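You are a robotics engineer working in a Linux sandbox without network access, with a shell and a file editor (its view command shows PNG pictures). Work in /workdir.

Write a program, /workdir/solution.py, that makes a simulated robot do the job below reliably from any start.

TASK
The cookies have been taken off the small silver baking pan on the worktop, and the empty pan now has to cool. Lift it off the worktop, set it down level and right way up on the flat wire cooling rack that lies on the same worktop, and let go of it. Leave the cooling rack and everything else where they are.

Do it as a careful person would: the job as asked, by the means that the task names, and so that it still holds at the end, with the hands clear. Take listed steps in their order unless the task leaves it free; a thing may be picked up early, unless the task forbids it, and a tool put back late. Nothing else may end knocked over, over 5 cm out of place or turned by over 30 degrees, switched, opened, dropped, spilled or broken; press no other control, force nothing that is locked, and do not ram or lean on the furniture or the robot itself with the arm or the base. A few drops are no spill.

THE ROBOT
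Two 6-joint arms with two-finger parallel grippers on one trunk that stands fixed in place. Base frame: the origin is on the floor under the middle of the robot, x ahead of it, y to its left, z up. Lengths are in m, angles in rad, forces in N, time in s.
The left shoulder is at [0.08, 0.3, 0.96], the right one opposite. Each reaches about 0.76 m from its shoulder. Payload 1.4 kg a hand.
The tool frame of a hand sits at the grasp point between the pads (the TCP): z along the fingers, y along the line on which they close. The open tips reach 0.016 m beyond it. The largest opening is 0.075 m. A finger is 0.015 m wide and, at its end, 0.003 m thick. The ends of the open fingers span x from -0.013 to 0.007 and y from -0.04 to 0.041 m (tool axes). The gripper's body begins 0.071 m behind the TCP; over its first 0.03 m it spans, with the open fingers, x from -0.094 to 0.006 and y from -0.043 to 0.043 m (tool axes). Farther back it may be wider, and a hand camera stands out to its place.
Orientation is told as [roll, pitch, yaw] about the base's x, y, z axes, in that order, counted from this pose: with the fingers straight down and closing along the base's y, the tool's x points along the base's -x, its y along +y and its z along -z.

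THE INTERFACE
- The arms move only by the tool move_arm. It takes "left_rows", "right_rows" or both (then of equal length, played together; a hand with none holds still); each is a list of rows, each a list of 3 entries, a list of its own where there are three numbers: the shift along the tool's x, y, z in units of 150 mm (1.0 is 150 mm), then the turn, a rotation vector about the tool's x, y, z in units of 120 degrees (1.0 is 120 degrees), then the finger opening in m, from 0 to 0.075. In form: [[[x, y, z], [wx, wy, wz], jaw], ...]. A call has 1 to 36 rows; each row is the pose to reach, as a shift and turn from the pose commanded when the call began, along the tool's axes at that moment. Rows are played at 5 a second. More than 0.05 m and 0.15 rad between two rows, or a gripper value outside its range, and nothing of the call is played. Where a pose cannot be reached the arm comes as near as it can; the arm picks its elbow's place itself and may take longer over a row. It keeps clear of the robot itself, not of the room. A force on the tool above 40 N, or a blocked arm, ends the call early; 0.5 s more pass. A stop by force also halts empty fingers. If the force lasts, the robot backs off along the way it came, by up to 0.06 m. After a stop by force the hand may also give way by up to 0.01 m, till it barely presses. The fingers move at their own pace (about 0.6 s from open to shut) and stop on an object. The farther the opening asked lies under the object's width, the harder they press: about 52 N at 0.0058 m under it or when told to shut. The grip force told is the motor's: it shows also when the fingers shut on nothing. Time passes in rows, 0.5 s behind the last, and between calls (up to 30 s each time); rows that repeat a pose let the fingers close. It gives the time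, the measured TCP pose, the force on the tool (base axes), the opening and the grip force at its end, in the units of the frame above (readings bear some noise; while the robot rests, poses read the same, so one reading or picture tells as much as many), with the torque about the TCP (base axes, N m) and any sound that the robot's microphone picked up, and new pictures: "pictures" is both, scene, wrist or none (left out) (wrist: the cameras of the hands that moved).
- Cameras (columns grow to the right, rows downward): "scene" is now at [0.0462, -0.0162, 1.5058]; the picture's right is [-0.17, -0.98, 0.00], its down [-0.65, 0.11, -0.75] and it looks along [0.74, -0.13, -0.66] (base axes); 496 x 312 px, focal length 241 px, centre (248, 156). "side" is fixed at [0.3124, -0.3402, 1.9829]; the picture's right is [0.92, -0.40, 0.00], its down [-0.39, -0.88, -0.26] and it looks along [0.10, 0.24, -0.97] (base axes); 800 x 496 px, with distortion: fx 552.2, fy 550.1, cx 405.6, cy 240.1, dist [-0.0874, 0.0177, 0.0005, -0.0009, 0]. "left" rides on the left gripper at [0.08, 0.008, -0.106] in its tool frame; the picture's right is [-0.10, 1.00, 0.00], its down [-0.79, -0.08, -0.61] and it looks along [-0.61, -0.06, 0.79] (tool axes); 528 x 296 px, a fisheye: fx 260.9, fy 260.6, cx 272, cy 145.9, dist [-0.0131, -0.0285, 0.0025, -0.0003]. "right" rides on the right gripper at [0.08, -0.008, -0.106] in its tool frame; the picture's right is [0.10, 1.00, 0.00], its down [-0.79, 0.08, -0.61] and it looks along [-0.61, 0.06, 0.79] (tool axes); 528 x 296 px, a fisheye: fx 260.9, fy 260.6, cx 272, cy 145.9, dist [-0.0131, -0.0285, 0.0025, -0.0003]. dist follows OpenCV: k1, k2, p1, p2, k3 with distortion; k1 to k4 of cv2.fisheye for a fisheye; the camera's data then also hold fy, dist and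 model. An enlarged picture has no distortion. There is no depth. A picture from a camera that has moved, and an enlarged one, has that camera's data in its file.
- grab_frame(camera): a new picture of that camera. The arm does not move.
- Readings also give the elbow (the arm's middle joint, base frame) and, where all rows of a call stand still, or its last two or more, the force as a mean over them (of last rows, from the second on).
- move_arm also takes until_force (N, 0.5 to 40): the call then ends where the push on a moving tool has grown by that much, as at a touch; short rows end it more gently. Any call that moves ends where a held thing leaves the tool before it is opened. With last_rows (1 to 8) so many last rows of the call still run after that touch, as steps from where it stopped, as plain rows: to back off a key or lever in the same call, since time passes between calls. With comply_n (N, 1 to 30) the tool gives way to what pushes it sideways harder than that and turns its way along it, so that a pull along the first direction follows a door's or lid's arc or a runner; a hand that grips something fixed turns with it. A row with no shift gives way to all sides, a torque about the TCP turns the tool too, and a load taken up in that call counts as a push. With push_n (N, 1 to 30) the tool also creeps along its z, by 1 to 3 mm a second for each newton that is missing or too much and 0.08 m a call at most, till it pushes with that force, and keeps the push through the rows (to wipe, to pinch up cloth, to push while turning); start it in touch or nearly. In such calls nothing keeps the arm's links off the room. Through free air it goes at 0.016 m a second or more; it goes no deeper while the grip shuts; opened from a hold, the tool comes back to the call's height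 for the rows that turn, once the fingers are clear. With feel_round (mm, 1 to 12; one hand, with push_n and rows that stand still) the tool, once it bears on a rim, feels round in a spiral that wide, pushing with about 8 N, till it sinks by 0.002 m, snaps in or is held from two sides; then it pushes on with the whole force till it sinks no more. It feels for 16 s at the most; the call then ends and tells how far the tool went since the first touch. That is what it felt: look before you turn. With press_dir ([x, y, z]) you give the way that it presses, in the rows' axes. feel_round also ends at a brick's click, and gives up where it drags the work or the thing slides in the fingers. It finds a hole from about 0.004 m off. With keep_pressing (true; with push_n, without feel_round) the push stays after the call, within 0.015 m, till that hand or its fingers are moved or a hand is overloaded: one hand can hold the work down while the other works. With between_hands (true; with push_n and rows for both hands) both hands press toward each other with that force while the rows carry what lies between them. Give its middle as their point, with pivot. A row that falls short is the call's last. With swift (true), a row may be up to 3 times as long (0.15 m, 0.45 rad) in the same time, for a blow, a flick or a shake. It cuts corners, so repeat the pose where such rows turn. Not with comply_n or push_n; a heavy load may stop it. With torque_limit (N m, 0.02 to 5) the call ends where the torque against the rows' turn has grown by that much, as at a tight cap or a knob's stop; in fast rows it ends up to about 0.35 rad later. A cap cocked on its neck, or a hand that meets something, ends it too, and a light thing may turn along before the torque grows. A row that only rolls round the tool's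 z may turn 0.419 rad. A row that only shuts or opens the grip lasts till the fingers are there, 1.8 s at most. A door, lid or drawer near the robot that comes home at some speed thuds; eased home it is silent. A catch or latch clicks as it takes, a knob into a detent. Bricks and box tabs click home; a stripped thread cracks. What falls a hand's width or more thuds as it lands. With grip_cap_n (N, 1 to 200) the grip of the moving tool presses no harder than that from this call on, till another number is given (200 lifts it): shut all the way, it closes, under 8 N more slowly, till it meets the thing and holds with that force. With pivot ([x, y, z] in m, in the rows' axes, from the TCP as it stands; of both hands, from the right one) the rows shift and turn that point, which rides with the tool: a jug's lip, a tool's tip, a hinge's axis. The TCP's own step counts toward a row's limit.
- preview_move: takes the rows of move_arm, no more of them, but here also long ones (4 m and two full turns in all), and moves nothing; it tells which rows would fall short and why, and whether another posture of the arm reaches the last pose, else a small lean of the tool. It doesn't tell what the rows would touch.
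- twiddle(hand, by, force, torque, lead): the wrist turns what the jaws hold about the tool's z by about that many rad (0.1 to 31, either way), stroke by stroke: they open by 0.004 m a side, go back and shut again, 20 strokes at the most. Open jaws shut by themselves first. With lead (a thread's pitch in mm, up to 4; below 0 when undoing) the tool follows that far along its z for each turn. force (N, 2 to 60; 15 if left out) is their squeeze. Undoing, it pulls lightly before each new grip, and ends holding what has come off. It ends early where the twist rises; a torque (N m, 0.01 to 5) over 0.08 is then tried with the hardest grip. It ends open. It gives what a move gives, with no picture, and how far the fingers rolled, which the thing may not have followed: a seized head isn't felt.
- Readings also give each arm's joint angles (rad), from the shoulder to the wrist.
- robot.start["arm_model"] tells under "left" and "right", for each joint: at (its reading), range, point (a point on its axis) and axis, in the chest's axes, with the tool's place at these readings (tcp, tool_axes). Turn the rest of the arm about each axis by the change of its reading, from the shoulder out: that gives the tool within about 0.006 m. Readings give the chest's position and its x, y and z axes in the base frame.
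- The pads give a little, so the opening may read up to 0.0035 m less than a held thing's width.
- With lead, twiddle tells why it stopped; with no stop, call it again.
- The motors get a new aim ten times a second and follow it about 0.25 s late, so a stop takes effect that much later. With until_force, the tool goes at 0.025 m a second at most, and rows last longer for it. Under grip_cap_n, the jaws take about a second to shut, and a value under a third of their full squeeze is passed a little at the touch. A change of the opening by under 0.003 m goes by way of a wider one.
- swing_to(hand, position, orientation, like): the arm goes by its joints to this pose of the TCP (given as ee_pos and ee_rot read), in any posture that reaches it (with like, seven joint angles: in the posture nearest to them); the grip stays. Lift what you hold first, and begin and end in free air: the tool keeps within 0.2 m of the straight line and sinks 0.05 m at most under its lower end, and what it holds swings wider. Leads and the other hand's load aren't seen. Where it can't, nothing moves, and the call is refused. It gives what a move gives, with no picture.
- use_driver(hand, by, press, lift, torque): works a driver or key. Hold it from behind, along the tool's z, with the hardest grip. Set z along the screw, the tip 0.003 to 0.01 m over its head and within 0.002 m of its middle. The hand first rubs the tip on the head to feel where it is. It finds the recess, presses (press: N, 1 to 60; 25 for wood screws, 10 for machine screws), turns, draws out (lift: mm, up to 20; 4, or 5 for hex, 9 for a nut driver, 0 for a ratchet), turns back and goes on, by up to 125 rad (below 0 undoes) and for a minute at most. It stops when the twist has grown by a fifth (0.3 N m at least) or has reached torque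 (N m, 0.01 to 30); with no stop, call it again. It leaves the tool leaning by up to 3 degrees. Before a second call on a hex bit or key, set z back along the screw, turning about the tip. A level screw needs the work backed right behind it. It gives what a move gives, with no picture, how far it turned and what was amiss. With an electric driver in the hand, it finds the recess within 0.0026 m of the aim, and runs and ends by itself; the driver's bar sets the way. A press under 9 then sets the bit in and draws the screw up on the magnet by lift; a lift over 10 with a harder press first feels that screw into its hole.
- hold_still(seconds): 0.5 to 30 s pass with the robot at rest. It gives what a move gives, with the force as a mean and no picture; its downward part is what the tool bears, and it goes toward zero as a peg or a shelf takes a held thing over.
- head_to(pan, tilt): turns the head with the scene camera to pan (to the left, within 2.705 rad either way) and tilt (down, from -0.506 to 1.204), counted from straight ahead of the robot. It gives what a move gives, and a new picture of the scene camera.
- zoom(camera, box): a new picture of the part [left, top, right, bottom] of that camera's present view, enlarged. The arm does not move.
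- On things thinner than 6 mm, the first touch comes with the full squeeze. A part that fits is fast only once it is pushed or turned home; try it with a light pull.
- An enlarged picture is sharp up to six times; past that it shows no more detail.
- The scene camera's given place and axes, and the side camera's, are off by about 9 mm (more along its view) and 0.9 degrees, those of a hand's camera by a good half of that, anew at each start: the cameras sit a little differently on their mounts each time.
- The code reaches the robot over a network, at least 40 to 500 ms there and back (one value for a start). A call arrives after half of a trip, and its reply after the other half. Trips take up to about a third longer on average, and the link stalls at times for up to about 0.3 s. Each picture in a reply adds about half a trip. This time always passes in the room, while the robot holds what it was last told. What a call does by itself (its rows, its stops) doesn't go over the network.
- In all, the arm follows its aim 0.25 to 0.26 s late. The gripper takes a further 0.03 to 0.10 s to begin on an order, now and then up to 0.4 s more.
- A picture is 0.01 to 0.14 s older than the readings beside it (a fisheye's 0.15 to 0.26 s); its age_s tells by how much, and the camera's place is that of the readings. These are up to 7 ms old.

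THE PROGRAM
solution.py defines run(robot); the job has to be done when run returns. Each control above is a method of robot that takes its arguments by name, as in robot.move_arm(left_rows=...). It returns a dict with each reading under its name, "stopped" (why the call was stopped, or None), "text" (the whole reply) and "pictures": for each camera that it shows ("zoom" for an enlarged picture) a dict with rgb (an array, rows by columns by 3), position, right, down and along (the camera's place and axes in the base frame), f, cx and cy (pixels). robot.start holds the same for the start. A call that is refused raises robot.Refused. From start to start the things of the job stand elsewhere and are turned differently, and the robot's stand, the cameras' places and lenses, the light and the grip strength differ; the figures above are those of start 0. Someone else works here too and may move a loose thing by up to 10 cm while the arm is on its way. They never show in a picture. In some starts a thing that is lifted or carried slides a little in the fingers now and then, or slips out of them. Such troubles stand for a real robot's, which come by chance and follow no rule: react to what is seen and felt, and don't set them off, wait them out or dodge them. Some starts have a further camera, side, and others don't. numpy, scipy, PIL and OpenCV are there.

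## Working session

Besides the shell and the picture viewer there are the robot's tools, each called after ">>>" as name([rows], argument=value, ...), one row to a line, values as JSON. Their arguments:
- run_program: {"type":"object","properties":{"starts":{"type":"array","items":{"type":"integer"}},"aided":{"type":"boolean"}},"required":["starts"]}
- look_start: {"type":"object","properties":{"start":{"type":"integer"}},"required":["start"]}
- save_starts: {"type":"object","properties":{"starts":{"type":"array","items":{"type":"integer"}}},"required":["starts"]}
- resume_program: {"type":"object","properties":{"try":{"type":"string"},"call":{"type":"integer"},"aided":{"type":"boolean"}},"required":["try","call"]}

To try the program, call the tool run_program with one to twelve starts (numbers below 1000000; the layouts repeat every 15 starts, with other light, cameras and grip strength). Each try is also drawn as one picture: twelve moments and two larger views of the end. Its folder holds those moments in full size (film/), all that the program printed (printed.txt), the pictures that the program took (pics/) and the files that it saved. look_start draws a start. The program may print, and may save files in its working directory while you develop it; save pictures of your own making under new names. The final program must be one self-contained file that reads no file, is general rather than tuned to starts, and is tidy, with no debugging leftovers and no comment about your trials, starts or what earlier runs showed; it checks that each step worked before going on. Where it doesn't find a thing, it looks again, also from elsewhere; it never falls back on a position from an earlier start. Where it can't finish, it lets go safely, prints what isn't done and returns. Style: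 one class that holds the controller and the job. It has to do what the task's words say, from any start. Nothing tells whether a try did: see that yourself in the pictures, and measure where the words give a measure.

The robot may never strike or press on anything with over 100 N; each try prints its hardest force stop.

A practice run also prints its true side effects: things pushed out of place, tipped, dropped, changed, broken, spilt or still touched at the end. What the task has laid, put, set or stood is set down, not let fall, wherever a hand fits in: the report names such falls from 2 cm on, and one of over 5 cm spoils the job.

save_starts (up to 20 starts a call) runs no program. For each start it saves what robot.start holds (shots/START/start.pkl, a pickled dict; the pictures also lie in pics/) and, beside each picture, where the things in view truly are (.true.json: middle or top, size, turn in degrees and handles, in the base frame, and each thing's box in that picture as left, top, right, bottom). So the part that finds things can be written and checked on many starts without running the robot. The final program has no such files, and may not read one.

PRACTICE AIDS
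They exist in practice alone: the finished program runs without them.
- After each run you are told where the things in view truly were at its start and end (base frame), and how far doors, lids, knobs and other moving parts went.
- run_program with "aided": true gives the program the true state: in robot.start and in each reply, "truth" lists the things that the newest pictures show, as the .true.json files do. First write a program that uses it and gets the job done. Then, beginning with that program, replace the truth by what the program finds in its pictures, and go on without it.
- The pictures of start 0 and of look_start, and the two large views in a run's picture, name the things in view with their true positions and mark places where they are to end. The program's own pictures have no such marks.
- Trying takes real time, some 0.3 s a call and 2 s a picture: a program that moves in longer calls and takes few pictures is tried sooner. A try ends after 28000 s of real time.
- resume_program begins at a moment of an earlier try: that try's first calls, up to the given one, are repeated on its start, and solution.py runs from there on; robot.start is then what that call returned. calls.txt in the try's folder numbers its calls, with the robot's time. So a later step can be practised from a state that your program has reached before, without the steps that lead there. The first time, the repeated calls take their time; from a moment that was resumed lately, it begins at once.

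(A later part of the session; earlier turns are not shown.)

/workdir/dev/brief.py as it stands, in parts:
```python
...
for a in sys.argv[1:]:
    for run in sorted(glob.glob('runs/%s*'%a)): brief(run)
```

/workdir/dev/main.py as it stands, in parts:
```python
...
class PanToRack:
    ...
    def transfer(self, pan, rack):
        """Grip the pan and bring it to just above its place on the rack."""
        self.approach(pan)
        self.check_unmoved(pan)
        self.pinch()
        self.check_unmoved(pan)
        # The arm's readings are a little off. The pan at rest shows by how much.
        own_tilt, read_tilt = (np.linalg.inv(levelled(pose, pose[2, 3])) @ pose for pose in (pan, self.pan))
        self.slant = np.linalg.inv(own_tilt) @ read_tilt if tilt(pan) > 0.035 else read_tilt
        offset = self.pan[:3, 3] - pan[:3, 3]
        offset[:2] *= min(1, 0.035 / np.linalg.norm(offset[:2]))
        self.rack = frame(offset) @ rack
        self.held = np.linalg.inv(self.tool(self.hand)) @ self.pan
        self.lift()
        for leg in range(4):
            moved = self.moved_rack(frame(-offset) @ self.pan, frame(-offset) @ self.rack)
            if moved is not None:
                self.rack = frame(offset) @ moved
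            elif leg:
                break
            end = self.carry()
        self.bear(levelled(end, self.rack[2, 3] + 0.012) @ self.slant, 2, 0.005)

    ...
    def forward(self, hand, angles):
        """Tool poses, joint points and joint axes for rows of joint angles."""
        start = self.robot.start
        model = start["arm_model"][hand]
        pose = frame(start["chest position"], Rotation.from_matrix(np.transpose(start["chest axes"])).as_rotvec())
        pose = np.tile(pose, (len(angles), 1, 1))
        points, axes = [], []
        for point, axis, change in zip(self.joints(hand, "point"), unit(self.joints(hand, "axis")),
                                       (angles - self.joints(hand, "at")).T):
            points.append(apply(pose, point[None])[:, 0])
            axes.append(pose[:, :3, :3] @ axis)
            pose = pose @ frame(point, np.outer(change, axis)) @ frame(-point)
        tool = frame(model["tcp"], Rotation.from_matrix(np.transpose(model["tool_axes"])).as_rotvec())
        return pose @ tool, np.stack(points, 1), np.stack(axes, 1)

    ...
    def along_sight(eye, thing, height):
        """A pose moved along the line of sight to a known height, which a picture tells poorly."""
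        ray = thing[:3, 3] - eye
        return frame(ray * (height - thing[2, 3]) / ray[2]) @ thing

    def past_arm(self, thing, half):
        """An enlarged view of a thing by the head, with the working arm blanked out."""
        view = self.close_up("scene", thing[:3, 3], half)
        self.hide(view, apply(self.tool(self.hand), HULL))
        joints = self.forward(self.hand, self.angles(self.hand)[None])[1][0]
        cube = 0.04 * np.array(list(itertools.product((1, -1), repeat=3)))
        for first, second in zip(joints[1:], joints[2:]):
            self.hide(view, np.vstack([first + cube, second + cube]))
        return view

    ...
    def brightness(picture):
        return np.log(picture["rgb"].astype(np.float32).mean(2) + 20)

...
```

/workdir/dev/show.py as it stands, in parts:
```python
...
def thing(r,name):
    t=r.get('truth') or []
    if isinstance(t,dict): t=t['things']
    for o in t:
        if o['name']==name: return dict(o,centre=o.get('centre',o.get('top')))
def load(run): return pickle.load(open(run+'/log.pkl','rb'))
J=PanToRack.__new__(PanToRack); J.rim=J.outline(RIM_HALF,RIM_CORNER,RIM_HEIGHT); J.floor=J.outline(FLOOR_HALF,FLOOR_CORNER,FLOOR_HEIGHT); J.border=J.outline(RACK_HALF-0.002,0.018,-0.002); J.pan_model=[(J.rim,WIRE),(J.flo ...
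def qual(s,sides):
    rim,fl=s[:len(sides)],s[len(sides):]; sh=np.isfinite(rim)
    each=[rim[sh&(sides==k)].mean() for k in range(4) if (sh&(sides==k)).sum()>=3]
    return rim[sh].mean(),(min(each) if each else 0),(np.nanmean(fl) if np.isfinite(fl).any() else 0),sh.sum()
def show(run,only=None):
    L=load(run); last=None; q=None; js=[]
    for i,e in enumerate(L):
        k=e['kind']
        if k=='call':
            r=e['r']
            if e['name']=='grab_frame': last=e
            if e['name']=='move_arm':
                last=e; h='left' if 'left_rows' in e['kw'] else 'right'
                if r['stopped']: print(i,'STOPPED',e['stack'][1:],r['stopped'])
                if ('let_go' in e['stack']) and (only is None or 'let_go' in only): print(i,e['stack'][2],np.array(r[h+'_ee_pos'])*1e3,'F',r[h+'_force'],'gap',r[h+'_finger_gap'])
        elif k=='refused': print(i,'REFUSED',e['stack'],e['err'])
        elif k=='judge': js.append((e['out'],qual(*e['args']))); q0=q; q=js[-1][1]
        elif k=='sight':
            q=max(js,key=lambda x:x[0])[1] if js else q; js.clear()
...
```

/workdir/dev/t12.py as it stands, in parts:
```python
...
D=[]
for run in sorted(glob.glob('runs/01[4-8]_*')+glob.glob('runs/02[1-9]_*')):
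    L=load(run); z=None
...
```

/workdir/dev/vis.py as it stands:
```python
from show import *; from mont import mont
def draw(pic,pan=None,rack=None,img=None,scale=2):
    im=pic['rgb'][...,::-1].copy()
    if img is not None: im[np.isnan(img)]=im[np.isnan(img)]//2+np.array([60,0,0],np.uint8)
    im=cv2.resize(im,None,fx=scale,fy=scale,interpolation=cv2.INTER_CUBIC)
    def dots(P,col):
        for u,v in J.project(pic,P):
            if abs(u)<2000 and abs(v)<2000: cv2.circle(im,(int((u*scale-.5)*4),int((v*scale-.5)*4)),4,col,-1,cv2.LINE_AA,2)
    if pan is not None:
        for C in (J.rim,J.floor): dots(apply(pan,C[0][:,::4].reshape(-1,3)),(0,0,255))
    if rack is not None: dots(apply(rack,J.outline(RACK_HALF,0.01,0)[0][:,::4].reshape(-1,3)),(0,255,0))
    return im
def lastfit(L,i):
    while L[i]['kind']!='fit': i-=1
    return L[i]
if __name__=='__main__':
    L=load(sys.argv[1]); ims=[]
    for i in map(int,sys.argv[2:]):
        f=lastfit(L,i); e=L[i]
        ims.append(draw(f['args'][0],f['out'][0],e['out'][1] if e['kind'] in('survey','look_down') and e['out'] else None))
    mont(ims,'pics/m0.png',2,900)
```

>>> run_program(starts=[1026,1027,1028,1029,1030,1032,1035], aided=true)

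```text
start 1026: the program ran to its end; ended at 108 s after 57 calls; force stops 0; side effects: none; picture: runs/027_start1026/film.png
truly, at the start (base frame, m): small baking pan middle [0.532, -0.114, 0.922], turned 163.0 degrees; cooling rack top [0.56, 0.214, 0.928], turned -2.0 degrees; dish cloth middle [0.602, 0.558, 0.911], its own corners [[0.433, 0.717, 0.911], [0.444, 0.412, 0.912], [0.752, 0.411, 0.911], [0.741, 0.715, 0.911]], 100% lying open; mini oven door middle [0.667, -0.401, 1.053], turned to -0.0 degrees (shut 0.0, open 88.0); cooling rack middle [0.56, 0.214, 0.919], turned -2.0 degrees; right supply cupboard cupboard door middle [0.465, -0.475, 0.515], turned to 0.0 degrees (shut 0.0, open 94.0)
truly, at the end (base frame, m): small baking pan middle [0.572, 0.208, 0.94], turned 179.0 degrees; cooling rack top [0.56, 0.214, 0.928], turned -2.0 degrees; dish cloth middle [0.602, 0.558, 0.911], its own corners [[0.433, 0.717, 0.911], [0.444, 0.412, 0.912], [0.752, 0.411, 0.911], [0.741, 0.715, 0.911]], 100% lying open; cooling rack middle [0.56, 0.214, 0.919], turned -2.0 degrees; mini oven door middle [0.667, -0.401, 1.053], turned to -0.0 degrees (shut 0.0, open 88.0); mini oven timer dial middle [0.653, -0.622, 1.004], turned to -0.0 degrees (shut 0.0, open 270.0); mini oven temperature dial middle [0.653, -0.622, 1.102], turned to -0.0 degrees (shut 0.0, open 270.0)
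truly, parts that move: mini oven door turns from 0 (shut) to 88 (open) degrees: -0 at the start, -0 to -0 on the way, -0 at the end; right supply cupboard cupboard door turns from 0 (shut) to 94 (open) degrees: 0 at the start, 0 to 0 on the way, 0 at the end; mini oven timer dial turns from 0 (shut) to 270 (open) degrees: -0 at the start, -0 to -0 on the way, -0 at the end; mini oven temperature dial turns from 0 (shut) to 270 (open) degrees: -0 at the start, -0 to -0 on the way, -0 at the end; left supply cupboard cupboard door turns from 0 (shut) to 94 (open) degrees: 0 at the start, 0 to 0 on the way, 0 at the end; top supply cupboard drawer slides from 0 (shut) to 475 (open) mm: 0 at the start, 0 to 0 on the way, 0 at the end; second supply cupboard drawer slides from 0 (shut) to 475 (open) mm: 0 at the start, 0 to 0 on the way, 0 at the end
Done: the pan lies level on the cooling rack and the hands are clear.

start 1027: the program ran to its end; ended at 194 s after 125 calls; force stops 0; side effects: none; picture: runs/027_start1027/film.png
truly, at the start (base frame, m): small baking pan middle [0.534, -0.229, 0.922], turned -91.0 degrees; cooling rack top [0.575, 0.061, 0.928], turned -2.0 degrees; dish cloth middle [0.602, 0.458, 0.911], its own corners [[0.433, 0.617, 0.911], [0.444, 0.312, 0.912], [0.752, 0.311, 0.911], [0.741, 0.615, 0.911]], 100% lying open; cooling rack middle [0.575, 0.061, 0.919], turned -2.0 degrees; top supply cupboard drawer middle [0.663, 0.328, 0.787], slid to 0.0 (shut 0.0, open 0.475); left supply cupboard cupboard door middle [0.465, -0.168, 0.515], turned to 0.0 degrees (shut 0.0, open 94.0); second supply cupboard drawer middle [0.663, 0.328, 0.641], slid to 0.0 (shut 0.0, open 0.475); mini oven door middle [0.667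, -0.501, 1.053], turned to -0.0 degrees (shut 0.0, open 88.0)
truly, at the end (base frame, m): small baking pan middle [0.543, 0.064, 0.94], turned -5.0 degrees; cooling rack top [0.575, 0.061, 0.928], turned -2.0 degrees; dish cloth middle [0.602, 0.458, 0.911], its own corners [[0.433, 0.617, 0.911], [0.444, 0.312, 0.912], [0.752, 0.311, 0.911], [0.741, 0.615, 0.911]], 100% lying open; mini oven door middle [0.667, -0.501, 1.053], turned to -0.0 degrees (shut 0.0, open 88.0)
truly, parts that move: top supply cupboard drawer slides from 0 (shut) to 475 (open) mm: 0 at the start, 0 to 0 on the way, 0 at the end; left supply cupboard cupboard door turns from 0 (shut) to 94 (open) degrees: 0 at the start, 0 to 0 on the way, 0 at the end; second supply cupboard drawer slides from 0 (shut) to 475 (open) mm: 0 at the start, 0 to 0 on the way, 0 at the end; mini oven door turns from 0 (shut) to 88 (open) degrees: -0 at the start, -0 to -0 on the way, -0 at the end
Starting afresh: the pan has been moved.
Done: the pan lies level on the cooling rack and the hands are clear.

start 1028: the program ran to its end; ended at 274 s after 182 calls; force stops 1, the hardest at 40 N; side effects: none; picture: runs/027_start1028/film.png
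truly, at the start (base frame, m): small baking pan middle [0.565, -0.095, 0.922], turned 82.0 degrees; cooling rack top [0.59, 0.238, 0.928], turned 0.0 degrees; cooling rack middle [0.59, 0.238, 0.919], turned 0.0 degrees; mini oven door middle [0.667, -0.351, 1.053], turned to -0.0 degrees (shut 0.0, open 88.0); top supply cupboard drawer middle [0.663, 0.478, 0.787], slid to 0.0 (shut 0.0, open 0.475); right supply cupboard cupboard door middle [0.465, -0.425, 0.515], turned to 0.0 degrees (shut 0.0, open 94.0); dish cloth middle [0.602, 0.608, 0.911], its own corners [[0.433, 0.767, 0.911], [0.444, 0.462, 0.912], [0.752, 0.461, 0.911], [0.741, 0.765, 0.911]], 100% lying open
truly, at the end (base frame, m): small baking pan middle [0.578, 0.228, 0.94], turned -178.0 degrees; cooling rack top [0.576, 0.234, 0.928], turned 7.0 degrees; cooling rack middle [0.576, 0.234, 0.919], turned 7.0 degrees; dish cloth middle [0.602, 0.608, 0.911], its own corners [[0.433, 0.767, 0.911], [0.444, 0.462, 0.912], [0.752, 0.461, 0.911], [0.741, 0.765, 0.911]], 100% lying open; mini oven timer dial middle [0.653, -0.572, 1.004], turned to -0.0 degrees (shut 0.0, open 270.0); mini oven door middle [0.667, -0.351, 1.053], turned to -0.0 degrees (shut 0.0, open 88.0); mini oven temperature dial middle [0.653, -0.572, 1.102], turned to -0.0 degrees (shut 0.0, open 270.0)
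truly, parts that move: mini oven door turns from 0 (shut) to 88 (open) degrees: -0 at the start, -0 to -0 on the way, -0 at the end; top supply cupboard drawer slides from 0 (shut) to 475 (open) mm: 0 at the start, 0 to 0 on the way, 0 at the end; right supply cupboard cupboard door turns from 0 (shut) to 94 (open) degrees: 0 at the start, 0 to 0 on the way, 0 at the end; mini oven timer dial turns from 0 (shut) to 270 (open) degrees: -0 at the start, -0 to -0 on the way, -0 at the end; mini oven temperature dial turns from 0 (shut) to 270 (open) degrees: -0 at the start, -0 to -0 on the way, -0 at the end; left supply cupboard cupboard door turns from 0 (shut) to 94 (open) degrees: 0 at the start, 0 to 0 on the way, 0 at the end; second supply cupboard drawer slides from 0 (shut) to 475 (open) mm: 0 at the start, 0 to 0 on the way, 0 at the end
Starting afresh: the pan has been moved.
Starting afresh: the arm was stopped (stopped in row 2 (right hand): the force on the tool passed its limit at 40 N (the readings are from after the stop); the commanded pose is now the measured one).
Starting afresh: the fingers do not get down the pan's wall.
Starting afresh: the fingers do not get down the pan's wall.
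Done: the pan lies level on the cooling rack and the hands are clear.

start 1029: the program ran to its end; ended at 182 s after 131 calls; force stops 0; side effects: none; picture: runs/027_start1029/film.png
truly, at the start (base frame, m): small baking pan middle [0.53, -0.221, 0.922], turned -92.0 degrees; cooling rack top [0.555, 0.184, 0.928], turned 90.0 degrees; cooling rack middle [0.555, 0.184, 0.919], turned 90.0 degrees; dish cloth middle [0.602, 0.558, 0.911], its own corners [[0.433, 0.717, 0.911], [0.444, 0.412, 0.912], [0.752, 0.411, 0.911], [0.741, 0.715, 0.911]], 100% lying open; top supply cupboard drawer middle [0.663, 0.428, 0.787], slid to 0.0 (shut 0.0, open 0.475); mini oven door middle [0.667, -0.401, 1.053], turned to -0.0 degrees (shut 0.0, open 88.0); right supply cupboard cupboard door middle [0.465, -0.475, 0.515], turned to 0.0 degrees (shut 0.0, open 94.0); second supply cupboard drawer middle [0.663, 0.428, 0.641], slid to 0.0 (shut 0.0, open 0.475)
truly, at the end (base frame, m): small baking pan middle [0.557, 0.185, 0.94], turned -91.0 degrees; cooling rack top [0.554, 0.184, 0.928], turned 90.0 degrees; dish cloth middle [0.602, 0.558, 0.911], its own corners [[0.433, 0.717, 0.911], [0.444, 0.412, 0.912], [0.752, 0.411, 0.911], [0.741, 0.715, 0.911]], 100% lying open; cooling rack middle [0.554, 0.184, 0.919], turned 90.0 degrees; mini oven door middle [0.667, -0.401, 1.053], turned to -0.0 degrees (shut 0.0, open 88.0); mini oven timer dial middle [0.653, -0.622, 1.004], turned to -0.0 degrees (shut 0.0, open 270.0); mini oven temperature dial middle [0.653, -0.622, 1.102], turned to -0.0 degrees (shut 0.0, open 270.0)
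truly, parts that move: top supply cupboard drawer slides from 0 (shut) to 475 (open) mm: 0 at the start, 0 to 0 on the way, 0 at the end; mini oven door turns from 0 (shut) to 88 (open) degrees: -0 at the start, -0 to -0 on the way, -0 at the end; right supply cupboard cupboard door turns from 0 (shut) to 94 (open) degrees: 0 at the start, 0 to 0 on the way, 0 at the end; second supply cupboard drawer slides from 0 (shut) to 475 (open) mm: 0 at the start, 0 to 0 on the way, 0 at the end; mini oven timer dial turns from 0 (shut) to 270 (open) degrees: -0 at the start, -0 to -0 on the way, -0 at the end; mini oven temperature dial turns from 0 (shut) to 270 (open) degrees: -0 at the start, -0 to -0 on the way, -0 at the end; left supply cupboard cupboard door turns from 0 (shut) to 94 (open) degrees: 0 at the start, 0 to 0 on the way, 0 at the end
Starting afresh: the pan has been moved.
Done: the pan lies level on the cooling rack and the hands are clear.

start 1030: the program ran to its end; ended at 182 s after 128 calls; force stops 0; side effects: none; picture: runs/027_start1030/film.png
truly, at the start (base frame, m): small baking pan middle [0.532, -0.213, 0.922], turned -93.0 degrees; cooling rack top [0.59, 0.102, 0.928], turned 0.0 degrees; cooling rack middle [0.59, 0.102, 0.919], turned 0.0 degrees; dish cloth middle [0.602, 0.508, 0.911], its own corners [[0.433, 0.667, 0.911], [0.444, 0.362, 0.912], [0.752, 0.361, 0.911], [0.741, 0.665, 0.911]], 100% lying open; top supply cupboard drawer middle [0.663, 0.378, 0.787], slid to 0.0 (shut 0.0, open 0.475); mini oven door middle [0.667, -0.451, 1.053], turned to -0.0 degrees (shut 0.0, open 88.0); second supply cupboard drawer middle [0.663, 0.378, 0.641], slid to 0.0 (shut 0.0, open 0.475); left supply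 cupboard cupboard door middle [0.465, -0.118, 0.515], turned to 0.0 degrees (shut 0.0, open 94.0)
truly, at the end (base frame, m): small baking pan middle [0.597, 0.102, 0.94], turned -8.0 degrees; cooling rack top [0.591, 0.101, 0.928], turned 0.0 degrees; dish cloth middle [0.602, 0.508, 0.911], its own corners [[0.433, 0.667, 0.911], [0.444, 0.362, 0.912], [0.752, 0.361, 0.911], [0.741, 0.665, 0.911]], 100% lying open; mini oven door middle [0.667, -0.451, 1.053], turned to -0.0 degrees (shut 0.0, open 88.0)
truly, parts that move: top supply cupboard drawer slides from 0 (shut) to 475 (open) mm: 0 at the start, 0 to 0 on the way, 0 at the end; mini oven door turns from 0 (shut) to 88 (open) degrees: -0 at the start, -0 to -0 on the way, -0 at the end; second supply cupboard drawer slides from 0 (shut) to 475 (open) mm: 0 at the start, 0 to 0 on the way, 0 at the end; left supply cupboard cupboard door turns from 0 (shut) to 94 (open) degrees: 0 at the start, 0 to 0 on the way, 0 at the end
Starting afresh: the pan has been moved.
Done: the pan lies level on the cooling rack and the hands are clear.

start 1032: the program ran to its end; ended at 95 s after 60 calls; force stops 0; side effects: none; picture: runs/027_start1032/film.png
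truly, at the start (base frame, m): small baking pan middle [0.654, -0.121, 0.922], turned 18.0 degrees; cooling rack top [0.59, 0.196, 0.928], turned 0.0 degrees; cooling rack middle [0.59, 0.196, 0.919], turned 0.0 degrees; top supply cupboard drawer middle [0.663, 0.428, 0.787], slid to 0.0 (shut 0.0, open 0.475); dish cloth middle [0.602, 0.558, 0.911], its own corners [[0.433, 0.717, 0.911], [0.444, 0.412, 0.912], [0.752, 0.411, 0.911], [0.741, 0.715, 0.911]], 100% lying open; mini oven door middle [0.667, -0.401, 1.053], turned to -0.0 degrees (shut 0.0, open 88.0); right supply cupboard cupboard door middle [0.465, -0.475, 0.515], turned to 0.0 degrees (shut 0.0, open 94.0); second supply cupboard drawer middle [0.663, 0.428, 0.641], slid to 0.0 (shut 0.0, open 0.475)
truly, at the end (base frame, m): small baking pan middle [0.567, 0.207, 0.94], turned 3.0 degrees; cooling rack top [0.59, 0.196, 0.928], turned 0.0 degrees; dish cloth middle [0.602, 0.558, 0.911], its own corners [[0.433, 0.717, 0.911], [0.444, 0.412, 0.912], [0.752, 0.411, 0.911], [0.741, 0.715, 0.911]], 100% lying open; mini oven door middle [0.667, -0.401, 1.053], turned to -0.0 degrees (shut 0.0, open 88.0); cooling rack middle [0.59, 0.196, 0.919], turned 0.0 degrees; mini oven timer dial middle [0.653, -0.622, 1.004], turned to -0.0 degrees (shut 0.0, open 270.0); mini oven temperature dial middle [0.653, -0.622, 1.102], turned to -0.0 degrees (shut 0.0, open 270.0)
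truly, parts that move: top supply cupboard drawer slides from 0 (shut) to 475 (open) mm: 0 at the start, 0 to 0 on the way, 0 at the end; mini oven door turns from 0 (shut) to 88 (open) degrees: -0 at the start, -0 to -0 on the way, -0 at the end; right supply cupboard cupboard door turns from 0 (shut) to 94 (open) degrees: 0 at the start, 0 to 0 on the way, 0 at the end; second supply cupboard drawer slides from 0 (shut) to 475 (open) mm: 0 at the start, 0 to 0 on the way, 0 at the end; mini oven timer dial turns from 0 (shut) to 270 (open) degrees: -0 at the start, -0 to -0 on the way, -0 at the end; mini oven temperature dial turns from 0 (shut) to 270 (open) degrees: -0 at the start, -0 to -0 on the way, -0 at the end; left supply cupboard cupboard door turns from 0 (shut) to 94 (open) degrees: 0 at the start, 0 to 0 on the way, 0 at the end
Done: the pan lies level on the cooling rack and the hands are clear.

start 1035: the program ran to its end; ended at 266 s after 152 calls; force stops 0; side effects: none; picture: runs/027_start1035/film.png
truly, at the start (base frame, m): small baking pan middle [0.521, -0.295, 0.922], turned 71.0 degrees; cooling rack top [0.59, 0.09, 0.928], turned 0.0 degrees; cooling rack middle [0.59, 0.09, 0.919], turned 0.0 degrees; dish cloth middle [0.602, 0.558, 0.911], its own corners [[0.433, 0.717, 0.911], [0.444, 0.412, 0.912], [0.752, 0.411, 0.911], [0.741, 0.715, 0.911]], 100% lying open; mini oven timer dial middle [0.653, -0.622, 1.004], turned to -0.0 degrees (shut 0.0, open 270.0); top supply cupboard drawer middle [0.663, 0.428, 0.787], slid to 0.0 (shut 0.0, open 0.475); right supply cupboard cupboard door middle [0.465, -0.475, 0.515], turned to 0.0 degrees (shut 0.0, open 94.0); mini oven temperature dial middle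 [0.653, -0.622, 1.102], turned to -0.0 degrees (shut 0.0, open 270.0)
truly, at the end (base frame, m): small baking pan middle [0.561, 0.086, 0.94], turned 172.0 degrees; cooling rack top [0.592, 0.091, 0.928], turned 0.0 degrees; dish cloth middle [0.602, 0.558, 0.911], its own corners [[0.433, 0.717, 0.911], [0.444, 0.412, 0.912], [0.752, 0.411, 0.911], [0.741, 0.715, 0.911]], 100% lying open; mini oven door middle [0.667, -0.401, 1.053], turned to -0.0 degrees (shut 0.0, open 88.0); mini oven timer dial middle [0.653, -0.622, 1.004], turned to -0.0 degrees (shut 0.0, open 270.0); mini oven temperature dial middle [0.653, -0.622, 1.102], turned to -0.0 degrees (shut 0.0, open 270.0)
truly, parts that move: mini oven timer dial turns from 0 (shut) to 270 (open) degrees: -0 at the start, -0 to -0 on the way, -0 at the end; top supply cupboard drawer slides from 0 (shut) to 475 (open) mm: 0 at the start, 0 to 0 on the way, 0 at the end; right supply cupboard cupboard door turns from 0 (shut) to 94 (open) degrees: 0 at the start, 0 to 0 on the way, 0 at the end; mini oven temperature dial turns from 0 (shut) to 270 (open) degrees: -0 at the start, -0 to -0 on the way, -0 at the end; mini oven door turns from 0 (shut) to 88 (open) degrees: -0 at the start, -0 to -0 on the way, -0 at the end; left supply cupboard cupboard door turns from 0 (shut) to 94 (open) degrees: 0 at the start, 0 to 0 on the way, 0 at the end
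Done: the pan lies level on the cooling rack and the hands are clear.
```

```bash
cd /workdir; cat > dev/t18.py <<'E'
from show import *; import glob
for a in sys.argv[1:]:
  for run in sorted(glob.glob('runs/%s*'%a)):
    L=load(run); last=None; o=[]; s=''
    for i,e in enumerate(L):
        if e['kind']=='call' and thing(e['r'],'small baking pan'): last=thing(e['r'],'small baking pan')
        if e['kind']=='survey': t0=last; s+='\n   '
        if e['kind']=='past_arm': o=[]
        if e['kind']=='fit': o.append(e['out'])
        if e['kind']=='check_unmoved':
            P,q=o[-1]; p=e['args'][0]; eye=L[i-1]['args'][0]['position']
            d=np.linalg.norm((J.along_sight(eye,P,p[2,3])-p)[:2,3])*1e3
            s+=' [%d true %.0f | q0 %.2f n %d q %.2f maxother %.2f d %.0f]'%(i,np.linalg.norm(np.subtract(last['centre'],t0['centre'])[:2])*1e3,o[0][1],len(o),q,max([x[1] for x in o[:-1]]+[0]),d)
    print(run,s.rstrip())
E
python3 dev/t18.py 027; python3 dev/brief.py 027_start1028
```

```text
runs/027_start1026 
    [65 true 0 | q0 0.61 n 1 q 0.61 maxother 0.00 d 1] [99 true 0 | q0 0.60 n 1 q 0.60 maxother 0.00 d 2]
runs/027_start1027 
    [86 true 56 | q0 0.22 n 3 q 0.63 maxother 0.22 d 55]
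    [150 true 0 | q0 0.49 n 1 q 0.49 maxother 0.00 d 4] [188 true 6 | q0 0.60 n 1 q 0.60 maxother 0.00 d 6]
    [560 true 0 | q0 0.64 n 1 q 0.64 maxother 0.00 d 1] [602 true 1 | q0 0.66 n 1 q 0.66 maxother 0.00 d 2]
runs/027_start1028 
    [70 true 55 | q0 0.23 n 3 q 0.59 maxother 0.23 d 51]
    [222 true 0 | q0 0.00 n 49 q 0.19 maxother 0.37 d 145]
    [292 true 0 | q0 0.63 n 1 q 0.63 maxother 0.00 d 0] [334 true 3 | q0 0.58 n 1 q 0.58 maxother 0.00 d 3]
    [730 true 6 | q0 0.60 n 1 q 0.60 maxother 0.00 d 6]
    [815 true 0 | q0 0.61 n 1 q 0.61 maxother 0.00 d 1]
    [896 true 0 | q0 0.59 n 1 q 0.59 maxother 0.00 d 1] [938 true 5 | q0 0.63 n 1 q 0.63 maxother 0.00 d 5]
runs/027_start1029 
    [94 true 60 | q0 0.23 n 3 q 0.53 maxother 0.23 d 53]
    [158 true 0 | q0 0.63 n 1 q 0.63 maxother 0.00 d 1] [200 true 7 | q0 0.63 n 1 q 0.63 maxother 0.00 d 7]
    [605 true 0 | q0 0.56 n 1 q 0.56 maxother 0.00 d 2] [639 true 1 | q0 0.54 n 1 q 0.54 maxother 0.00 d 4]
runs/027_start1030 
    [86 true 54 | q0 0.19 n 3 q 0.63 maxother 0.20 d 55]
    [150 true 0 | q0 0.65 n 1 q 0.65 maxother 0.00 d 1] [188 true 3 | q0 0.63 n 1 q 0.63 maxother 0.00 d 4]
    [636 true 0 | q0 0.63 n 1 q 0.63 maxother 0.00 d 0] [674 true 3 | q0 0.62 n 1 q 0.62 maxother 0.00 d 3]
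runs/027_start1032 
    [66 true 0 | q0 0.60 n 1 q 0.60 maxother 0.00 d 0] [108 true 7 | q0 0.59 n 1 q 0.59 maxother 0.00 d 8]
runs/027_start1035 
    [147 true 0 | q0 0.36 n 49 q 0.14 maxother 0.36 d 138] [193 true 9 | q0 0.61 n 1 q 0.61 maxother 0.00 d 11]
    [558 true 0 | q0 0.61 n 1 q 0.61 maxother 0.00 d 1] [596 true 5 | q0 0.61 n 1 q 0.61 maxother 0.00 d 6]
    [852 true 0 | q0 0.61 n 1 q 0.61 maxother 0.00 d 1] [910 true 3 | q0 0.63 n 1 q 0.63 maxother 0.00 d 4]
runs/027_start1028
   27 survey pan [568. -91. 892.] rel [ -28. -332.] 83 tilt 1.8 q 0.62 0.50 | 0.53 0.47 room -339
   grip left long lean 0
   wrist q min 0.53 0.20 0.23
   99 survey pan [ 530. -130.  891.] rel [ -66. -372.] 82 tilt 1.7 q 0.61 0.53 | 0.50 0.41 room -379
   grip right long lean 7
   223 STOPPED ['transfer', 'pinch', 'glide', 'drive'] stopped in row 2 (right hand): the force on the tool passed its limit at 40 N (the readings are from after the stop); the commanded pose is now the measured one
   wrist q min 0.54 0.45 0.02
   253 survey pan [ 530. -130.  891.] rel [ -66. -372.] 82 tilt 1.7 q 0.64 0.54 | 0.53 0.46 room -378
   grip left long lean 15
   wrist q min 0.43 0.24 0.26 | held a 39..42 bk -8..-3 al 3 gf 60 looks 20 | carry foot 34..47 tilt<=2; last foot 18
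   679 survey pan [605. 241. 908.] rel [ 8. -1.] 136 tilt 0.6 q 0.58 0.46 | 0.54 0.46 room -19
   grip left short lean 7
   wrist q min 0.37 0.30 0.03
   780 survey pan [589. 241. 908.] rel [11.  6.] 143 tilt 0.9 q 0.61 0.48 | 0.28 0.19 room -19
   grip left short lean 0
   wrist q min 0.43 0.40 0.03
   861 survey pan [592. 239. 907.] rel [10.  6.] 143 tilt 0.5 q 0.60 0.42 | 0.29 0.19 room -20
   grip left short lean 7
   1081 moved_rack [4.4 4. ] [-31.  -7.] 
   wrist q min 0.39 0.22 0.24 | held a 37..41 bk -9..-3 al 1 gf 60 looks 11 | carry foot 30..37 tilt<=3; last foot 18
   1146 survey pan [588. 234. 906.] rel [ 5. -7.] 2 tilt 1.9 q 0.52 0.46 | 0.34 0.19 room 22
```

```bash
cd /workdir; python3 dev/show.py runs/027_start1028 approach pinch | cut -c1-175 | sed -n '7,27p;36,62p'; cat dev/look.py
```

```text
 57 approach a 38 out -6.2 al  1.8 bk 58.6 q 0.60 0.26 0.23 n20 nose  2.0 roll  3.5 low  -9 gap50.1 gf  0 Fz  2 | err [ 9. 29.  1.] yaw -2 tilt 0 foot   0
 61 approach a 37 out  2.5 al  2.6 bk 26.7 q 0.57 0.20 0.24 n19 nose  2.0 roll  3.3 low  -9 gap30.0 gf  0 Fz -2 | err [ 9. 32. -0.] yaw -2 tilt 0 foot   0
99 survey pan [ 530.  -130.1  891. ] 82 tilt 1.7 q 0.61 0.53 0.37 36 rack [595.3 242.2] q 0.50 0.41 0 cpu 2.7 scans [ 3.2 23.8 27.4]
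   room -379
101 grip right [ 0.  97.8] lean 7 cpu 1.1
117 approach a 35 out  2.1 al  4.5 bk113.9 q 0.64 0.61 0.33 n19 nose -0.1 roll -5.4 low -26 gap75.0 gf  0 Fz -1 | err [ 13.   6. -15.] yaw -0 tilt 0 foot   0
121 approach a 37 out -7.3 al -5.9 bk 72.3 q 0.61 0.55 0.02 n17 nose  0.6 roll -5.9 low -30 gap75.0 gf  0 Fz  2 | err [ 12.   3. -18.] yaw -0 tilt 0 foot   0
125 approach a 36 out -1.0 al  0.3 bk 47.9 q 0.55 0.49 0.05 n19 nose  1.7 roll -5.9 low -29 gap50.1 gf  0 Fz  1 | err [ 14.   5. -14.] yaw -0 tilt 0 foot   0
129 approach a 37 out -1.7 al  0.2 bk 31.6 q 0.54 0.45 0.05 n18 nose  1.5 roll -5.5 low -26 gap30.0 gf  0 Fz  5 | err [ 11.   5. -13.] yaw -0 tilt 0 foot   0
223 STOPPED ['run', 'transfer', 'pinch', 'glide', 'drive'] stopped in row 2 (right hand): the force on the tool passed its limit at 40 N (the readings are from after the stop)
253 survey pan [ 529.8 -130.2  891.1] 82 tilt 1.7 q 0.64 0.54 0.36 36 rack [595.3 241.6] q 0.53 0.46 0 cpu 2.4 scans [ 3.8 24.1 27.5]
   room -378
255 grip left [ 0.  97.8] lean 15 cpu 1.0
271 approach a 34 out  7.7 al-10.2 bk 85.6 q 0.65 0.54 0.36 n19 nose  0.9 roll  2.4 low   3 gap75.0 gf  0 Fz  3 | err [ -1. -10.   9.] yaw -1 tilt 0 foot   0
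275 approach a 36 out  7.2 al  4.0 bk 63.7 q 0.64 0.54 0.35 n18 nose  0.8 roll  2.4 low   2 gap75.0 gf  0 Fz  1 | err [ 1. -6.  8.] yaw -0 tilt 0 foot   0
279 approach a 38 out -6.0 al -1.3 bk 51.4 q 0.62 0.48 0.35 n19 nose  0.9 roll  2.4 low   2 gap50.1 gf  0 Fz  0 | err [ 1. -5.  8.] yaw -0 tilt 0 foot   0
283 approach a 37 out -3.7 al  1.8 bk 32.7 q 0.59 0.47 0.33 n20 nose  1.3 roll  1.9 low   2 gap30.0 gf  0 Fz  1 | err [ 0. -4.  8.] yaw -0 tilt 0 foot   0
287 approach a 37 out -0.4 al -0.9 bk 27.8 q 0.61 0.46 0.32 n20 nose  1.3 roll  1.8 low   2 gap30.0 gf  0 Fz  3 | err [-0. -6.  8.] yaw -0 tilt 0 foot   0
296 pinch    a 36 out  5.4 al -2.3 bk 18.3 q 0.63 0.47 0.44 n11 nose  1.3 roll  1.7 low   2 gap22.1 gf  0 Fz -0 | err [ 0. -6.  8.] yaw -0 tilt 0 foot   0
300 pinch    a 37 out -0.4 al  0.5 bk 10.9 q 0.61 0.47 0.32 n19 nose  1.4 roll  1.8 low   1 gap22.1 gf  0 Fz -1 | err [ 1. -5.  7.] yaw -0 tilt 0 foot   0
304 pinch    a 38 out -5.6 al  1.3 bk  4.3 q 0.58 0.42 0.33 n15 nose  1.2 roll  1.8 low   2 gap22.1 gf  0 Fz  1 | err [ 1. -5.  8.] yaw -0 tilt 0 foot   0
613 moved_rack [1.9 1.9] [-7. -7.] -0 
679 survey pan [605.  241.  908.2] 136 tilt 0.6 q 0.58 0.46 0.32 36 rack [596.7 242.2] q 0.54 0.46 0 cpu 3.0 scans [ 3.2  8.8 11.3]
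   room -19
681 grip left [127.8   0. ] lean 7 cpu 1.0
697 approach a 35 out  2.3 al  0.7 bk127.6 q 0.55 0.54 0.03 n22 nose  0.9 roll -1.7 low -15 gap75.0 gf  0 Fz -1 | err [ 21. -14. -28.] yaw -0 tilt 0 foot  18
701 approach a 38 out -7.1 al -1.8 bk 69.8 q 0.50 0.47 0.04 n22 nose  1.2 roll -1.8 low -12 gap75.0 gf  0 Fz  2 | err [ 20. -11. -25.] yaw -0 tilt 0 foot  18
705 approach a 38 out -0.6 al -3.3 bk 44.5 q 0.49 0.47 0.04 n22 nose  0.7 roll -1.6 low  -8 gap50.1 gf  0 Fz  3 | err [ 18. -12. -22.] yaw -0 tilt 0 foot  18
709 approach a 37 out -2.3 al -7.6 bk 35.5 q 0.48 0.43 0.05 n22 nose  1.1 roll -1.8 low  -9 gap30.0 gf  0 Fz  3 | err [ 14. -15. -22.] yaw -0 tilt 0 foot  18
713 approach a 39 out -4.5 al -9.9 bk 30.7 q 0.46 0.41 0.05 n21 nose  0.6 roll -2.2 low  -8 gap30.0 gf  0 Fz  7 | err [ 10. -16. -21.] yaw -0 tilt 0 foot  18
717 approach a 38 out -4.0 al -7.7 bk 32.6 q 0.48 0.44 0.04 n22 nose  0.8 roll -1.7 low  -9 gap29.7 gf  0 Fz  9 | err [ 13. -16. -22.] yaw -0 tilt 0 foot  18
721 approach a 38 out -5.3 al -5.7 bk 29.6 q 0.47 0.43 0.04 n22 nose  0.7 roll -1.6 low  -7 gap29.7 gf  0 Fz  8 | err [ 11. -14. -21.] yaw -1 tilt 0 foot  18
725 approach a 37 out -5.4 al -8.1 bk 30.3 q 0.46 0.44 0.04 n22 nose  0.8 roll -2.0 low  -9 gap29.7 gf  0 Fz  8 | err [  9. -17. -23.] yaw -1 tilt 0 foot  18
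734 pinch    a 39 out -1.2 al -2.7 bk 26.1 q 0.60 0.50 0.33 n30 nose -0.0 roll -1.6 low  -6 gap21.3 gf  0 Fz 13 | err [ 10. -17. -21.] yaw -3 tilt 0 foot  18
738 pinch    a 40 out -1.4 al  4.2 bk 23.2 q 0.37 0.30 0.05 n22 nose -0.8 roll -1.3 low  -7 gap21.3 gf  0 Fz 11 | err [  9. -14. -21.] yaw -6 tilt 0 foot  18
742 pinch    a 37 out -0.4 al  4.2 bk 22.5 q 0.38 0.32 0.05 n22 nose -0.9 roll -1.1 low  -8 gap21.3 gf  0 Fz 13 | err [ 10. -15. -22.] yaw -6 tilt 0 foot  18
746 pinch    a 38 out -1.7 al  2.5 bk 17.8 q 0.40 0.33 0.04 n20 nose -1.3 roll -0.7 low  -6 gap21.3 gf  0 Fz 17 | err [  7. -13. -20.] yaw -5 tilt 0 foot  18
750 pinch    a 39 out -0.4 al  0.7 bk 16.2 q 0.39 0.32 0.04 n22 nose -1.8 roll -0.5 low  -6 gap21.3 gf  0 Fz 17 | err [  6. -12. -19.] yaw -4 tilt 0 foot  18
780 survey pan [588.8 241.  907.6] 143 tilt 0.9 q 0.61 0.48 0.38 36 rack [577.5 235.2] q 0.28 0.19 0 cpu 3.2 scans [ 3.1  8.2 10.4]
   room -19
782 grip left [127.8   0. ] lean 0 cpu 1.2
798 approach a 36 out  4.0 al-21.2 bk111.2 q 0.58 0.55 0.04 n23 nose -0.8 roll -2.3 low  -7 gap74.8 gf  0 Fz -1 | err [  7. -15. -20.] yaw  1 tilt 0 foot  18
802 approach a 37 out -0.9 al -0.6 bk 66.0 q 0.50 0.51 0.05 n23 nose -0.3 roll -2.5 low  -4 gap74.8 gf  0 Fz  0 | err [  6. -15. -18.] yaw  1 tilt 0 foot  18
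806 approach a 38 out -2.8 al -0.7 bk 53.6 q 0.48 0.46 0.03 n23 nose -0.6 roll -2.3 low  -5 gap49.8 gf  0 Fz  2 | err [  9. -16. -18.] yaw  1 tilt 0 foot  18
810 approach a 36 out -0.3 al  4.4 bk 29.1 q 0.45 0.43 0.04 n24 nose  0.1 roll -2.3 low  -4 gap29.7 gf  0 Fz  1 | err [ 11. -13. -18.] yaw  1 tilt 0 foot  18
819 pinch    a 37 out -1.0 al  3.8 bk 25.7 q 0.61 0.52 0.39 n29 nose  0.1 roll -2.3 low  -5 gap21.6 gf  0 Fz  2 | err [ 11. -13. -19.] yaw  1 tilt 0 foot  18
823 pinch    a 38 out -1.7 al -2.0 bk 23.9 q 0.43 0.40 0.03 n23 nose -0.2 roll -2.2 low  -5 gap21.6 gf  0 Fz  4 | err [ 13. -18. -19.] yaw  1 tilt 0 foot  18
827 pinch    a 38 out -7.7 al -4.2 bk 20.8 q 0.48 0.47 0.04 n18 nose -0.0 roll -2.2 low  -6 gap21.6 gf  0 Fz  6 | err [  8. -16. -21.] yaw  1 tilt 0 foot  18
from vis import *
L=load(sys.argv[1]); ims=[]
for i in map(int,sys.argv[2:]):
    e=L[i]; f=lastfit(L,i); ims.append(draw(f['args'][0],e['pan']))
mont(ims,'pics/m0.png',2,800)
```

```bash
cd /workdir; python3 dev/look.py runs/027_start1028 117 129 697 725; python3 - <<'E'
import sys; sys.path.insert(0,'dev')
from show import *
np.set_printoptions(precision=3)
L=load('runs/027_start1028'); print(L[0]['mount'])
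for i,e in enumerate(L[:226]):
    if i>100 and e['kind']=='call' and e['name']=='move_arm':
        r=e['r']; print(i,e['stack'][3:5],len(e['kw']['right_rows']),np.array(e['kw']['right_rows'][-1][0])*150,np.array(e['kw']['right_rows'][-1][1])*120,r['right_ee_pos'],r['right_force'],r['right_moment'],r['right_joint angles'],r['time_s'])
print(L[0]['r']['arm_model']['right']['range'])
E
```

```text
{'left': array([ 0.007, -0.001, -0.008]), 'right': array([-0.001, -0.001, -0.003])}
102 ['approach', 'travel'] 20 [ 99.201 348.523 -30.24 ] [   4.724  -18.226 -113.382] [0.3758, -0.1121, 1.0088] [-2.0, -2.7, -1.1] [0.02, 0.04, -0.02] [0.843, 0.23, 0.0, 1.602, 1.044, 2.142, -0.609] 45.2
118 ['approach', 'glide'] 4 [-4.78   0.366 43.822] [ 1.383 -4.005  2.45 ] [0.4033, -0.1131, 0.9755] [2.2, 3.7, 1.7] [-0.07, -0.05, -0.08] [0.78, 0.225, 0.0, 1.752, 0.764, 2.107, -0.693] 47.1
122 ['approach', 'glide'] 3 [ 2.607  6.996 27.874] [-0.201 -0.095  0.753] [0.4145, -0.1173, 0.9529] [0.2, 1.5, 0.9] [-0.06, 0.01, -0.06] [0.752, 0.257, 0.0, 1.806, 0.66, 2.098, -0.707] 48.4
126 ['approach', 'glide'] 3 [-2.526  0.974 19.711] [ 0.641 -0.294 -0.398] [0.4228, -0.117, 0.9422] [-3.7, -0.1, 5.1] [0.04, 0.18, -0.07] [0.735, 0.279, 0.0, 1.824, 0.597, 2.086, -0.742] 49.7
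223 ['pinch', 'glide'] 4 [-1.593  1.773  7.876] [0.346 0.971 0.378] [0.4247, -0.1162, 0.9411] [-0.3, 1.0, 0.8] [-0.02, 0.06, -0.05] [0.735, 0.286, 0.0, 1.822, 0.59, 2.087, -0.747] 53.0
225 ['nudge', 'drive'] 4 [  2.394   0.    -19.856] [0. 0. 0.] [0.4137, -0.117, 0.9515] [2.5, 2.2, -1.0] [0.0, -0.01, 0.01] [0.752, 0.253, 0.0, 1.819, 0.649, 2.093, -0.728] 54.5
[[-2.58309, 3.01942], [-1.53589, 2.05949], [0.0, 0.0], [0.03491, 3.05433], [-1.53589, 1.53589], [0.03491, 3.10669], [-2.05949, 2.05949]]
```

View /workdir/pics/m0.png

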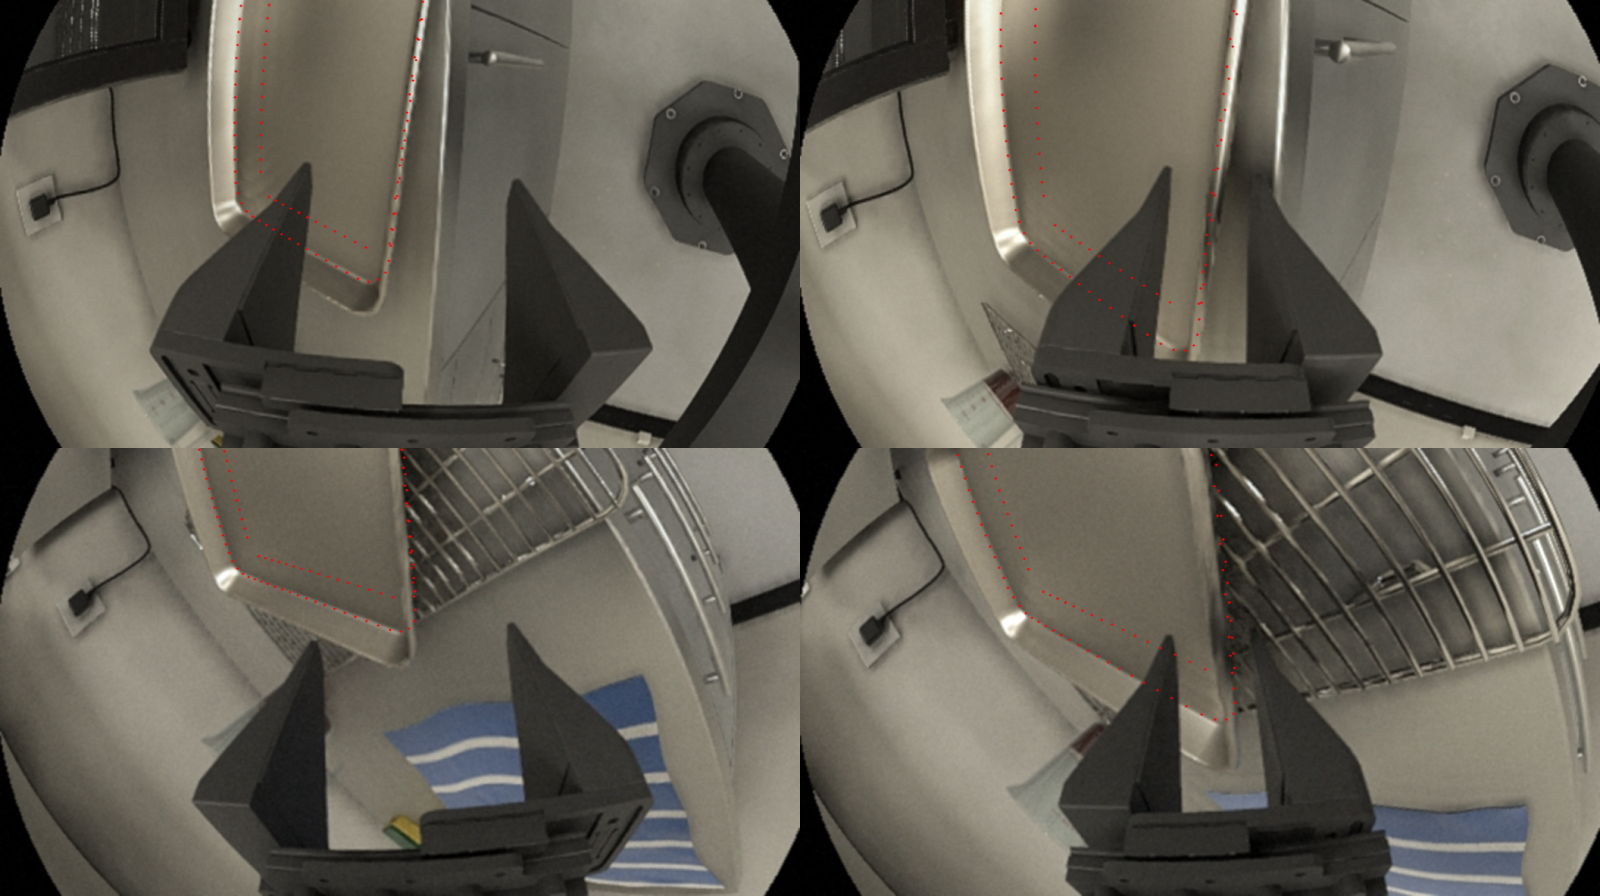

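```bash
cd /workdir; cat > dev/t19.py <<'E'
# crease evidence of the chosen wrist fits
from show import *; import glob
from multiprocessing import Pool
def one(run):
    L=load(run); out=[]; fits=[]; jd=None; last=None; head=[]
    for i,e in enumerate(L):
        k=e['kind']
        if k=='call' and e['name'] in('move_arm','grab_frame'): last=e; fits=[]
        if k=='judge': jd=e
        if k=='fit' and jd is not None:
            fits.append((e['out'][0],qual(*jd['args']),e['out'][1],np.isfinite(jd['args'][0][len(jd['args'][1]):]).sum()))
            if e['args'][1]==2 and 'model' not in e['args'][0] and e['out'][1]>.47: head.append(fits[-1][1][2])
            jd=None
        if k=='sight':
            c=[f for f in fits if np.allclose(f[0],e['pan'])]; t=thing(last['r'],'small baking pan')
            if c and t: out.append((run[5:],i,last['stack'][3] if len(last['stack'])>3 else '',e['held'] is not None,c[0][2],c[0][1][2],c[0][3],(e['pan'][2,3]+.0125-t['centre'][2])*1e3))
    return out,head
with Pool() as p: R=p.map(one,sorted(glob.glob('runs/01[4-8]_*')+glob.glob('runs/02[1-467]_*')))
O=[o for r in R for o in r[0]]; H=np.array([h for r in R for h in r[1]])
print('head crease pct',np.percentile(H,[0,1,5,50])*100)
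for held in(False,True):
    c=np.array([o[5] for o in O if o[3]==held]); n=np.array([o[6] for o in O if o[3]==held]); z=np.array([o[7] for o in O if o[3]==held and o[5]>.2])
    print('held',held,len(c),np.histogram(c,[-1,.06,.1,.14,.18,.22,.26,1])[0],'pieces min',np.percentile(n,[0,1,10]),'z err pct',np.percentile(z,[1,10,50,90,99]))
import itertools
for run,g in itertools.groupby([o for o in O if o[5]<.14],key=lambda o:o[0]):
    g=list(g); print(run,len(g),[(o[1],o[2][:4],round(o[4],2),round(o[5],2),int(o[7])) for o in g[:1]+g[-1:]].__str__().replace('np.float64','').replace('np.float32',''))
E
python3 dev/t19.py
```

```text
head crease pct [19.9 22.6 24.6 32.8]
held False 1269 [  25    0    7   25   59   76 1077] pieces min [5. 8. 8.] z err pct [-18.9 -13.1   4.   12.3  25.8]
held True 1298 [  12    5    6   16   52  103 1104] pieces min [7. 8. 9.] z err pct [-16.  -10.9   6.9  17.4  26.4]
014_start12 1 [(104, 'appr', (0.48), (0.14), -7), (104, 'appr', (0.48), (0.14), -7)]
016_start17 13 [(37, 'appr', (0.52), (0.14), -20), (589, 'carr', (0.45), (0.12), -7)]
017_start17 1 [(348, 'set_', (0.41), (0.08), -6), (348, 'set_', (0.41), (0.08), -6)]
021_start1000 1 [(397, 'lift', (0.54), (0.03), -23), (397, 'lift', (0.54), (0.03), -23)]
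023_start1012 2 [(535, 'carr', (0.54), (0.08), 4), (556, 'set_', (0.54), (0.08), 2)]
024_start1022 1 [(284, 'appr', (0.47), (0.13), -17), (284, 'appr', (0.47), (0.13), -17)]
027_start1028 25 [(117, 'appr', (0.61), (0.04), -15), (831, 'pinc', (0.47), (0.05), -20)]
027_start1030 5 [(266, 'carr', (0.53), (0.05), -15), (486, 'carr', (0.58), (0.05), -4)]
027_start1035 6 [(702, 'carr', (0.58), (0.05), -23), (786, 'set_', (0.54), (0.05), -22)]
```

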